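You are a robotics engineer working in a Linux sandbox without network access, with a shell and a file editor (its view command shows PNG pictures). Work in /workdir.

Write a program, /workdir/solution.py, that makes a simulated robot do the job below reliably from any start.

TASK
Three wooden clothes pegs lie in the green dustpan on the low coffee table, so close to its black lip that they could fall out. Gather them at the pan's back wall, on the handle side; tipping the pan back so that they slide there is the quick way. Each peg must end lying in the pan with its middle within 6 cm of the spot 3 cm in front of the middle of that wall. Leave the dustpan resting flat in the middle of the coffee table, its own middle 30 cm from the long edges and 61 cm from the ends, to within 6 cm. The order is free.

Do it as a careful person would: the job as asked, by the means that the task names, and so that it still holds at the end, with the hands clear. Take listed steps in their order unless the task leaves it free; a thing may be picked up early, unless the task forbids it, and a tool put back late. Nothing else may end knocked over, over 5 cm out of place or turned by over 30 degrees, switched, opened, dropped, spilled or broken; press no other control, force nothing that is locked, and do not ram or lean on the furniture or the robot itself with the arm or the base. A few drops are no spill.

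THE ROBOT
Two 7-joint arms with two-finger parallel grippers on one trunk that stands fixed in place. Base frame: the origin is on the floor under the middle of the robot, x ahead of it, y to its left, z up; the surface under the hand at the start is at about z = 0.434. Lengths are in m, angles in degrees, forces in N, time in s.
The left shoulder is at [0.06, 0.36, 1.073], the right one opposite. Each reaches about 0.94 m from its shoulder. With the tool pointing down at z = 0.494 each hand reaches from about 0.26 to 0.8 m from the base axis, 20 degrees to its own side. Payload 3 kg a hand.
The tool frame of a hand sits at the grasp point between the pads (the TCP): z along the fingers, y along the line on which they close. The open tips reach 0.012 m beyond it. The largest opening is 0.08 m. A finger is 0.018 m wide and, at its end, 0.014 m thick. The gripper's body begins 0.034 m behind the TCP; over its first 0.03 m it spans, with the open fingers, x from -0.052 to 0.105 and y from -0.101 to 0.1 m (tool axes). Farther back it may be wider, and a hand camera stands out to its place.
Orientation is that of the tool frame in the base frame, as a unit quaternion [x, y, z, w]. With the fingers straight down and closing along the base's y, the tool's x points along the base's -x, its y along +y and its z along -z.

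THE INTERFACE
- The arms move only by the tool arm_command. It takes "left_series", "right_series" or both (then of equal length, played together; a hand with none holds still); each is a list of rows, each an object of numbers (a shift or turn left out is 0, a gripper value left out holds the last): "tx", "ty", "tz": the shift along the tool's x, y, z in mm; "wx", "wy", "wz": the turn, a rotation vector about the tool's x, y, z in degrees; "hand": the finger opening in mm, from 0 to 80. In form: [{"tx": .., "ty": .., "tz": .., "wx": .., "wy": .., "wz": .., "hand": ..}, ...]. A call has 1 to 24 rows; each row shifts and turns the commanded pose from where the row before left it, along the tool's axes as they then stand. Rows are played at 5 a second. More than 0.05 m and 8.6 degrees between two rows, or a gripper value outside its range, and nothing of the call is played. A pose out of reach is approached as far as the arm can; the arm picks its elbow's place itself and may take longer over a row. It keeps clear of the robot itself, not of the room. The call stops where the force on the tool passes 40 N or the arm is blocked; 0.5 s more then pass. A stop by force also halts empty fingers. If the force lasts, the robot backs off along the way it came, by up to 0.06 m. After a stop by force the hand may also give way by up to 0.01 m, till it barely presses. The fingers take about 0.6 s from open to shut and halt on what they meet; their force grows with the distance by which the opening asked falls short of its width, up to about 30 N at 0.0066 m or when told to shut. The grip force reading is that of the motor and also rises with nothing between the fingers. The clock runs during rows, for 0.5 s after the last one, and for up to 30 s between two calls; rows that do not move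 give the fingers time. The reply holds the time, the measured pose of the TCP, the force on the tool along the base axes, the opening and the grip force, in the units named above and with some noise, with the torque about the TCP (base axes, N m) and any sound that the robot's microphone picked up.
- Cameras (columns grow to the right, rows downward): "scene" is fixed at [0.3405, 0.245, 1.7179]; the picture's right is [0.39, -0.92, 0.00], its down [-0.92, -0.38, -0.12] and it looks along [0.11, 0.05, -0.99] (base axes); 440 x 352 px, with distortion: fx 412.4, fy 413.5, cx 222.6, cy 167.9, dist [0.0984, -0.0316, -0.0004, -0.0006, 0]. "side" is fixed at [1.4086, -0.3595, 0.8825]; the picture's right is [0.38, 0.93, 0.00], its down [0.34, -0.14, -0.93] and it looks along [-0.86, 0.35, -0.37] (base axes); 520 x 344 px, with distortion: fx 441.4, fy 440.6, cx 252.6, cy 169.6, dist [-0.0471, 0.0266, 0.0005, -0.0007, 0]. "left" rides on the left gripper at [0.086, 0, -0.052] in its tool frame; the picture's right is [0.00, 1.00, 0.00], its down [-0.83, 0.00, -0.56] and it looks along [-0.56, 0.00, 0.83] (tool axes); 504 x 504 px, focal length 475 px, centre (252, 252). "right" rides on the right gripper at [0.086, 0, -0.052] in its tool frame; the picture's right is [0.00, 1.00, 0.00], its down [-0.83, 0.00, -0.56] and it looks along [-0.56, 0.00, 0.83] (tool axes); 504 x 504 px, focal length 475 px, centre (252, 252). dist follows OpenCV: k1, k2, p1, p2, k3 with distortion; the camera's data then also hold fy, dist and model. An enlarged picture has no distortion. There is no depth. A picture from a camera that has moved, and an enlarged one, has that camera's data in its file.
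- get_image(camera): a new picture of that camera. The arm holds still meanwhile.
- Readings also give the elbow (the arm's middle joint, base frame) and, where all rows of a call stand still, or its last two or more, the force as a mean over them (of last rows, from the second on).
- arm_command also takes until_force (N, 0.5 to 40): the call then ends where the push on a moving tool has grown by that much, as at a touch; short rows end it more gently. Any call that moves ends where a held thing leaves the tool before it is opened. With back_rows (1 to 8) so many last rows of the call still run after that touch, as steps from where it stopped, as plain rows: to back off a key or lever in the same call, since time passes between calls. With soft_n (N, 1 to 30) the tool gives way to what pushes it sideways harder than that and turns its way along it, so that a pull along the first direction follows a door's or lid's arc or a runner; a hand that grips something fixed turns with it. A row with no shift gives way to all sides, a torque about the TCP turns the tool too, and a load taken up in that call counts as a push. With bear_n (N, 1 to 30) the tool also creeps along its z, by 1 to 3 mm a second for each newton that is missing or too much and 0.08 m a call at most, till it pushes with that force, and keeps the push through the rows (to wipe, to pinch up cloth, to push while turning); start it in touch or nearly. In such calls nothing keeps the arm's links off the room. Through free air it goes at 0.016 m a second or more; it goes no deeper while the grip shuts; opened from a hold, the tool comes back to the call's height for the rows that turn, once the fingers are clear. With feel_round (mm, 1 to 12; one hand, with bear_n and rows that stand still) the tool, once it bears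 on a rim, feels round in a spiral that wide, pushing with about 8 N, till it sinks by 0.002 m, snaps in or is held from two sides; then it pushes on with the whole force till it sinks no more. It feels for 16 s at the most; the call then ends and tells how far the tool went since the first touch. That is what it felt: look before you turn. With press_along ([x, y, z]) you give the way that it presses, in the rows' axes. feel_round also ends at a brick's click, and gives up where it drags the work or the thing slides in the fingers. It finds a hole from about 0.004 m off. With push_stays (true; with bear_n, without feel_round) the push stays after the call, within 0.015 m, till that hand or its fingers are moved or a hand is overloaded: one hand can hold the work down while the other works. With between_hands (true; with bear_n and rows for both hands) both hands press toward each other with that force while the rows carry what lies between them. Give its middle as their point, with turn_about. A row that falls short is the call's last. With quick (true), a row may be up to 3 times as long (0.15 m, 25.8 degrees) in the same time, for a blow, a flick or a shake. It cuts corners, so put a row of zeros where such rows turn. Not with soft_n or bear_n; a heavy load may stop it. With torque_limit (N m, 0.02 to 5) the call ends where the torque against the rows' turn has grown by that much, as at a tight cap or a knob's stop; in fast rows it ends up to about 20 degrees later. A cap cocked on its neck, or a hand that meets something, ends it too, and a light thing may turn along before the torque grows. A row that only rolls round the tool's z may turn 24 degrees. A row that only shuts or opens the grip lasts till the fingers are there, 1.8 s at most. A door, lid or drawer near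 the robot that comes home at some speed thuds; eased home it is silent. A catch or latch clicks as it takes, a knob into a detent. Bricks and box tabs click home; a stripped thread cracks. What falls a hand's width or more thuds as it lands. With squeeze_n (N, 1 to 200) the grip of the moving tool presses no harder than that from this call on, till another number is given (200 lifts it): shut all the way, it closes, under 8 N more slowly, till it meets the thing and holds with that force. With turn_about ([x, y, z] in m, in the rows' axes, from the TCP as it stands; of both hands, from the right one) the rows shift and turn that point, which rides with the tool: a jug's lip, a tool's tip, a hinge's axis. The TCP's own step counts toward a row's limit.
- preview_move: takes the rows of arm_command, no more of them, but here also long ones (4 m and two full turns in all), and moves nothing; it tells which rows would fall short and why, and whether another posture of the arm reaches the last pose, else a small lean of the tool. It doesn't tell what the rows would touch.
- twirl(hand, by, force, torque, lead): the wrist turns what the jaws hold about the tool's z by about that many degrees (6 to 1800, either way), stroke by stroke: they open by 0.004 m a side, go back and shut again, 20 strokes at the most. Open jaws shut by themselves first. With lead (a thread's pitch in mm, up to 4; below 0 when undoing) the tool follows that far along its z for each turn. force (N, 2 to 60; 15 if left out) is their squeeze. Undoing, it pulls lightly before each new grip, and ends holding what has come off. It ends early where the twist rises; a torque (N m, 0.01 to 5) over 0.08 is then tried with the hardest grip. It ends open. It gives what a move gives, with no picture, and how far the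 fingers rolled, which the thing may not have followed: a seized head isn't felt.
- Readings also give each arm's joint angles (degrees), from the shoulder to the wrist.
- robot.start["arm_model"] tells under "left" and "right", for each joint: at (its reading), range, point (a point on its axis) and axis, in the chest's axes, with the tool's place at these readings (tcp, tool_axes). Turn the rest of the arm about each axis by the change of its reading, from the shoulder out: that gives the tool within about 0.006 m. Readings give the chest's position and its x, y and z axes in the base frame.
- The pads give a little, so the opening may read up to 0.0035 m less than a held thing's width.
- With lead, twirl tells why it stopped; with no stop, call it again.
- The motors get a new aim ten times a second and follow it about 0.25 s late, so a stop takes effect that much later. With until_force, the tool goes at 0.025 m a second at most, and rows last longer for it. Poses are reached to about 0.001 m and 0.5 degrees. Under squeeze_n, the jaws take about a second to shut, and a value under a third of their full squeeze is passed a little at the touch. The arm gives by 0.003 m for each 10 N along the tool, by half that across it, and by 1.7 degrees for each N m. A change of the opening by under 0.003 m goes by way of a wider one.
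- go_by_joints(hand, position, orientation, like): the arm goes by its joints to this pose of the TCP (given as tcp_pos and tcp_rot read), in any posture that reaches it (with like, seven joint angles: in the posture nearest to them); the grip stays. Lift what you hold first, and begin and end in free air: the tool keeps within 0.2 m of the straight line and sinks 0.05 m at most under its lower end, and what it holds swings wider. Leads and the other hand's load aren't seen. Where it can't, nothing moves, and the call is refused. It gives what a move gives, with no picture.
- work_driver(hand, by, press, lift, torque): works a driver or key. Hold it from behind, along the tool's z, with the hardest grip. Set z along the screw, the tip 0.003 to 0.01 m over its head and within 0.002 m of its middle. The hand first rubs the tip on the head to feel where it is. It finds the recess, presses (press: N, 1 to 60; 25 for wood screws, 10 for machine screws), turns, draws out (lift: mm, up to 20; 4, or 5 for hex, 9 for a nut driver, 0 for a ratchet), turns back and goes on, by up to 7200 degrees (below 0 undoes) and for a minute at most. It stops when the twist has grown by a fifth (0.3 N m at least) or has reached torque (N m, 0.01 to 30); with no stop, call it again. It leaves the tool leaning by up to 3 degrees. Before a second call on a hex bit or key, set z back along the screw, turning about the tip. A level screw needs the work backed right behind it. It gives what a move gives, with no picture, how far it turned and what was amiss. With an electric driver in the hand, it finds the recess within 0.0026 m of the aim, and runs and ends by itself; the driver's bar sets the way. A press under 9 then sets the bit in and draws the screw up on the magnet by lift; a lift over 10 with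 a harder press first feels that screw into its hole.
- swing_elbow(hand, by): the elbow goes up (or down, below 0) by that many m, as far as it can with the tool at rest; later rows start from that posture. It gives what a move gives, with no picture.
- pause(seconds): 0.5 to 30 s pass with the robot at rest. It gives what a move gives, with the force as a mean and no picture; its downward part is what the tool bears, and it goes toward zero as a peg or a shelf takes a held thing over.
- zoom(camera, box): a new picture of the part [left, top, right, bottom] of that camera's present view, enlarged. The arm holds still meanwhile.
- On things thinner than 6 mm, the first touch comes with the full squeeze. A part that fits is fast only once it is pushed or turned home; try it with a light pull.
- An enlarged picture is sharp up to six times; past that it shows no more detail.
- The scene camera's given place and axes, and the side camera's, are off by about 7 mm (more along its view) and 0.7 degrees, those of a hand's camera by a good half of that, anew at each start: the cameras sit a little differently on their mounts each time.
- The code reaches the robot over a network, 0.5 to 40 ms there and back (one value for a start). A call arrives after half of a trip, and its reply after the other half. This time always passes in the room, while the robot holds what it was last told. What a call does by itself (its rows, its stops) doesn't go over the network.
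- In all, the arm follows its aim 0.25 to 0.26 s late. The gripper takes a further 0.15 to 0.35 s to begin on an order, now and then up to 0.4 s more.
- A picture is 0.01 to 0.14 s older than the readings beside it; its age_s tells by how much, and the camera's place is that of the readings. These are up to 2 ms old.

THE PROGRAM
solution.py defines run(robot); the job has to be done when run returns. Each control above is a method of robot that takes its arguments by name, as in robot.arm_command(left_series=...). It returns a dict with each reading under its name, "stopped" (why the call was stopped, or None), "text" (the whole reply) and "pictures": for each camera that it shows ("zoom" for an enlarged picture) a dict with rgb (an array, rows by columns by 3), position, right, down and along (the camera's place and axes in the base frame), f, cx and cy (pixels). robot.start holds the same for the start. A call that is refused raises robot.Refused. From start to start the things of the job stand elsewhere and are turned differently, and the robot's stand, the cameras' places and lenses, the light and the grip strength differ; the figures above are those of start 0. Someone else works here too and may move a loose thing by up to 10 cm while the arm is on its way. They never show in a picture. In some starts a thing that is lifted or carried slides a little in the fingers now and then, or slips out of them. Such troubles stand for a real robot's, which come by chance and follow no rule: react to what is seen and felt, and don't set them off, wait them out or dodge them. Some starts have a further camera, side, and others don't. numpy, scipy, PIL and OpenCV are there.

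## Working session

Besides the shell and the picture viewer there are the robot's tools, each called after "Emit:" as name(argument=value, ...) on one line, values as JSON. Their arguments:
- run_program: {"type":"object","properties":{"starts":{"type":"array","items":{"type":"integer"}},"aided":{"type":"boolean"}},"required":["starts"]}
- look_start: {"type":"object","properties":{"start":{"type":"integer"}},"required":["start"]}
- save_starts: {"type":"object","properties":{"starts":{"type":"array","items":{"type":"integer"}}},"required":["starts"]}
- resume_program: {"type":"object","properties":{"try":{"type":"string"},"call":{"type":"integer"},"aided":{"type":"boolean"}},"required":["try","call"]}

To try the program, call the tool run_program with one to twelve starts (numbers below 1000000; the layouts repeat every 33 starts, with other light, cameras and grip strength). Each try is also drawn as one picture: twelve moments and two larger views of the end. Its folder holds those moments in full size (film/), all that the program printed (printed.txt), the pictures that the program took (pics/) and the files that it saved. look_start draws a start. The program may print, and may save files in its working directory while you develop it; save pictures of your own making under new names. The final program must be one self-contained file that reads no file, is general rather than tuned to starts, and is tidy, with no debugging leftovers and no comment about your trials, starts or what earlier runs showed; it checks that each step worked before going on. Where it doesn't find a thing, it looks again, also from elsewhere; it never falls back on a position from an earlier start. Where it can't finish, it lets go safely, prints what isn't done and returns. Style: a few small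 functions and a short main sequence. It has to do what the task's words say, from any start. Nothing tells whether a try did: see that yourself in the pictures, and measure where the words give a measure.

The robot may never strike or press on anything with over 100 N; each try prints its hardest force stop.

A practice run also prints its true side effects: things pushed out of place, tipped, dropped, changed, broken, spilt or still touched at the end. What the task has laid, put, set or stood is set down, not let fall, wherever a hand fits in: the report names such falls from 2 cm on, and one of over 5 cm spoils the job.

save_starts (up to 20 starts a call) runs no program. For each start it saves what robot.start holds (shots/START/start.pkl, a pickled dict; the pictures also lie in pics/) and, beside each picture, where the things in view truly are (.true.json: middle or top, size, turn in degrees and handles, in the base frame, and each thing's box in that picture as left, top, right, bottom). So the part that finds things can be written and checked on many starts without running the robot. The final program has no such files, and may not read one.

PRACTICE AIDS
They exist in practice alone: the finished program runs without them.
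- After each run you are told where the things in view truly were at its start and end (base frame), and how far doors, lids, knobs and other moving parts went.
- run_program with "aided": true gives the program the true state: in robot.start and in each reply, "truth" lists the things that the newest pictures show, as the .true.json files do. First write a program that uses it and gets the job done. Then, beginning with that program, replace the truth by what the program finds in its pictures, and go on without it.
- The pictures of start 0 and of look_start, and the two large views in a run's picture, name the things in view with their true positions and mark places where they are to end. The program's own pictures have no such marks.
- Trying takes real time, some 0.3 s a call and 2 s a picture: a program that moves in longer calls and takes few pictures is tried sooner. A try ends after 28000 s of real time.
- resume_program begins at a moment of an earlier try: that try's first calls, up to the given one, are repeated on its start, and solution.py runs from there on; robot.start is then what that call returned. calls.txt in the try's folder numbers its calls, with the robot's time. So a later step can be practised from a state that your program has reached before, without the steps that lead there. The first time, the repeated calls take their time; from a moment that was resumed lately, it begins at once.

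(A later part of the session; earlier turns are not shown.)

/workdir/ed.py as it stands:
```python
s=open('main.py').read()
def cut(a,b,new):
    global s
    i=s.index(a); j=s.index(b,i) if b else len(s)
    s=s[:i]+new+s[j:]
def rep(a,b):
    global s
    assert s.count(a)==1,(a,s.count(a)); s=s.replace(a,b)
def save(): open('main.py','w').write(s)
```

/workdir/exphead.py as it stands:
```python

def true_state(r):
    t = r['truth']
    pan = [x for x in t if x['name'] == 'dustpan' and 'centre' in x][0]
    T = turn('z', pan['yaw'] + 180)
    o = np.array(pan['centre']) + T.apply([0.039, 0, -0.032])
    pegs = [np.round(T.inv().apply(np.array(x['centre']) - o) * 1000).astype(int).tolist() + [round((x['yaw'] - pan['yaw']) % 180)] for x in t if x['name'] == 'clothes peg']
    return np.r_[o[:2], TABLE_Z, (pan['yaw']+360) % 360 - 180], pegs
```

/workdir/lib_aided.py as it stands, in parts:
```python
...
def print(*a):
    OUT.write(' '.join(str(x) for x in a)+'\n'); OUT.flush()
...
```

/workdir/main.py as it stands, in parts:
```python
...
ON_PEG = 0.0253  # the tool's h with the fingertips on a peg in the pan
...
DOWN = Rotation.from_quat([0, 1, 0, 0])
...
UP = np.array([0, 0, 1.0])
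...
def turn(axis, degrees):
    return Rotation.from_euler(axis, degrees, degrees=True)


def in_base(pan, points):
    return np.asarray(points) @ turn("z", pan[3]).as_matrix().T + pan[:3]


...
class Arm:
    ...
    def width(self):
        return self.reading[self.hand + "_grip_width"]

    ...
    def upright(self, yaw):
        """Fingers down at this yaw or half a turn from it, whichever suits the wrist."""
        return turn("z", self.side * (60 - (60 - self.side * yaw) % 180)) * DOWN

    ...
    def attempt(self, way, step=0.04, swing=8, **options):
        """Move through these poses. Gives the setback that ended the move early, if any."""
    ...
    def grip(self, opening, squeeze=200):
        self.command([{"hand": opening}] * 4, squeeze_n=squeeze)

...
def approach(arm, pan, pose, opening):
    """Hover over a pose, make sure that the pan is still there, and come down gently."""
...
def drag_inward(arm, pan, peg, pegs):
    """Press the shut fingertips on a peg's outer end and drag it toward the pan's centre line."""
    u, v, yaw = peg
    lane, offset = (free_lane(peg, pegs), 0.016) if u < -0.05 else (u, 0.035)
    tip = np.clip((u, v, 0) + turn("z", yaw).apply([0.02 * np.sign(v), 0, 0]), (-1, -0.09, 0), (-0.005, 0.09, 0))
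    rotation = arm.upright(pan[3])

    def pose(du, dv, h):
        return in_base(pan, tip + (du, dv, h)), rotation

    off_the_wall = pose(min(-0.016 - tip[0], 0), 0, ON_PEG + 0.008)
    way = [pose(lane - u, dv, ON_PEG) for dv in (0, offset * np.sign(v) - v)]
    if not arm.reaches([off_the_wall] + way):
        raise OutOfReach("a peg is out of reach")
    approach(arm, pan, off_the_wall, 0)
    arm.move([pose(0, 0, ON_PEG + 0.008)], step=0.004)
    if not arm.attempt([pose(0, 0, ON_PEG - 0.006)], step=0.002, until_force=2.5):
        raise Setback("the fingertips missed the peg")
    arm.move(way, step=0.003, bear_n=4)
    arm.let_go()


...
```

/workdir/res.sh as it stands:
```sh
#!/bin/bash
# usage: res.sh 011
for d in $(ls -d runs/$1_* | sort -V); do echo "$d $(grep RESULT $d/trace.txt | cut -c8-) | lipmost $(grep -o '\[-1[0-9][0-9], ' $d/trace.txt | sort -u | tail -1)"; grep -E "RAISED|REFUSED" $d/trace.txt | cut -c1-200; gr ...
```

```bash
cd /workdir && cat > exp3.py <<'EOF'

def run(robot):
    arm = Arm(robot, 'left')
    rotation = arm.upright(0.5)
    def press():
        pan, pegs = true_state(robot.get_image(camera='left'))
        peg = max(pegs, key=lambda p: p[1])
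        top = in_base(pan, (peg[0] / 1000, peg[1] / 1000 + 0.02, ON_PEG))
        return top
    for name, opening, squeeze in VARIANTS:
        stops = []
        arm.attempt([(arm.aim[0] + 0.012 * UP, rotation)])
        arm.grip(20); arm.grip(opening, squeeze)
        top = press()
        home = np.r_[0.4153, 0.1516, top[2]]
        arm.attempt([(top + 0.008 * UP, rotation)], step=0.004)
        arm.attempt([(top - 0.006 * UP, rotation)], step=0.002, until_force=2.5)
        for i in range(COUNT):
            way = [(home + d, rotation) for d in ([(0.016, 0, 0), (0.016, -0.034, 0)] if i % 2 == 0 else [(0.016, 0, 0), (0.003, 0, 0)])]
            s = arm.attempt(way, step=0.003, bear_n=4)
            if s:
                r = arm.reading
                stops.append((i, str(s)[:75], r['left_grip_width'], r['left_gripper_force'], r['left_tcp_pos']))
                arm.attempt([(arm.aim[0] + 0.012 * UP, rotation)])
                arm.grip(20); arm.grip(opening, squeeze)
                top = press()
                arm.attempt([(top + 0.008 * UP, rotation)], step=0.004)
                arm.attempt([(top - 0.006 * UP, rotation)], step=0.002, until_force=2.5)
        print(name, len(stops), 'of', COUNT, true_state(robot.get_image(camera='left')), arm.width(), arm.reading['left_gripper_force'])
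        for s in stops: print('   ', s)

COUNT = 80
VARIANTS = [('shut', 0, 200), ('ajar', 4, 200)]
EOF
cat main.py exphead.py exp3.py > solution.py
```

```text
(no output)
```

Emit:
resume_program(try="026_start108", call=36, aided=true)

```text
start 108: the program ran to its end; ended at 716 s after 192 calls; force stops 3, the hardest at 40 N; side effects: clothes peg is still touched; picture: runs/027_start108/film.png
truly, at the start (base frame, m): clothes peg middle [0.496, -0.321, 0.443], turned 88.0 degrees; dustpan top [0.55, -0.271, 0.439], turned 180.0 degrees; clothes peg middle [0.483, -0.262, 0.443], turned 90.0 degrees; clothes peg middle [0.496, -0.221, 0.443], turned 92.0 degrees; dustpan middle [0.588, -0.271, 0.466], turned 180.0 degrees; coffee table top [0.498, 0.091, 0.434], turned 87.0 degrees
truly, at the end (base frame, m): clothes peg middle [0.423, -0.003, 0.443], turned 93.0 degrees; dustpan top [0.473, 0.052, 0.439], turned -176.0 degrees; clothes peg middle [0.406, 0.056, 0.443], turned 94.0 degrees; clothes peg middle [0.424, 0.129, 0.443], turned 86.0 degrees; dustpan middle [0.511, 0.055, 0.466], turned -176.0 degrees; coffee table top [0.498, 0.091, 0.434], turned 87.0 degrees
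shut 2 of 80 (array([0.54799406, 0.06768064, 0.434     , 1.        ]), [[-132, -51, 9, 88], [-144, 9, 9, 89], [-122, 56, 9, 89]]) 0.0 22.1
    (22, 'stopped in row 6 (left hand): the force on the tool passed its limit at 40 ', 0.0144, 0.6, [0.4288, 0.151, 0.4606])
    (50, 'stopped in row 13 (left hand): the force on the tool passed its limit at 40', 0.0, 1.3, [0.433, 0.1354, 0.4505])
ajar 1 of 80 (array([0.549905 , 0.0577205, 0.434    , 4.       ]), [[-131, -52, 9, 89], [-144, 8, 9, 90], [-121, 80, 9, 82]]) 0.0038 0.1
    (76, 'a move fell short', 0.0039, 0.1, [0.4313, 0.1169, 0.4505])
```

```bash
cd /workdir && cat > exp3.py <<'EOF'

def run(robot):
    arm = Arm(robot, 'left')
    rotation = arm.upright(0.5)
    stops = []
    def go(tag, way, **k):
        s = arm.attempt(way, **k)
        r = arm.reading
        if s and 'as was asked' not in str(s):
            stops.append((tag, str(s)[:75], r['left_grip_width'], r['left_gripper_force'], r['left_tcp_pos'], true_state(r)[1]))
        return s
    def press(opening, squeeze):
        go('lift', [(arm.aim[0] + 0.02 * UP, rotation)])
        arm.grip(20); arm.grip(opening, squeeze)
        pan, pegs = true_state(robot.get_image(camera='left'))
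        peg = max(pegs, key=lambda p: p[1])
        top = in_base(pan, (peg[0] / 1000, peg[1] / 1000 + 0.02, ON_PEG))
        go('over', [(top + 0.016 * UP, rotation), (top + 0.008 * UP, rotation)], step=0.004)
        go('press', [(top - 0.006 * UP, rotation)], step=0.002, until_force=2.5)
        return pan
    for name, opening, squeeze in VARIANTS:
        stops.clear()
        s = True
        for i in range(COUNT):
            if s or i % 10 == 0:
                pan = press(opening, squeeze)
            a, b = (in_base(pan, (-0.112, v, ON_PEG)) for v in (0.025, 0.08))
            way = [(p, rotation) for p in ([a] if i % 2 == 0 else [b])]
            s = go(i, way, step=0.003, bear_n=4)
        print(name, len(stops), 'of', COUNT, true_state(robot.get_image(camera='left')), arm.width(), arm.reading['left_gripper_force'])
        for s in stops: print('   ', s)

COUNT = 200
VARIANTS = [('ajar', 4, 200), ('shut', 0, 200)]
EOF
cat main.py exphead.py exp3.py > solution.py
```

```text
(no output)
```

Emit:
resume_program(try="026_start108", call=36, aided=true)

```text
start 108: the program ran to its end; ended at 2072 s after 648 calls; force stops 1, the hardest at 40 N; side effects: clothes peg is still touched; picture: runs/028_start108/film.png
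truly, at the start (base frame, m): clothes peg middle [0.496, -0.321, 0.443], turned 88.0 degrees; dustpan top [0.55, -0.271, 0.439], turned 180.0 degrees; clothes peg middle [0.483, -0.262, 0.443], turned 90.0 degrees; clothes peg middle [0.496, -0.221, 0.443], turned 92.0 degrees; dustpan middle [0.588, -0.271, 0.466], turned 180.0 degrees; coffee table top [0.498, 0.091, 0.434], turned 87.0 degrees
truly, at the end (base frame, m): clothes peg middle [0.417, 0.028, 0.443], turned 88.0 degrees; dustpan top [0.47, 0.079, 0.439], turned -180.0 degrees; clothes peg middle [0.403, 0.087, 0.443], turned 90.0 degrees; clothes peg middle [0.438, 0.134, 0.443], turned 91.0 degrees; dustpan middle [0.508, 0.079, 0.466], turned -180.0 degrees; coffee table top [0.498, 0.091, 0.434], turned 87.0 degrees
ajar 0 of 200 (array([0.547, 0.079, 0.434, 0.   ]), [[-131, -51, 9, 88], [-144, 8, 9, 90], [-110, 55, 9, 90]]) 0.0038 0.1
shut 1 of 200 (array([0.547, 0.079, 0.434, 0.   ]), [[-130, -51, 9, 88], [-144, 8, 9, 90], [-109, 55, 9, 91]]) 0.0 22.2
    (96, 'stopped in row 10 (left hand): the force on the tool passed its limit at 40', 0.0002, 0.1, [0.4344, 0.1351, 0.4605], [[-131, -51, 9, 88], [-144, 8, 9, 90], [-112, 35, 9, 90]])
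```

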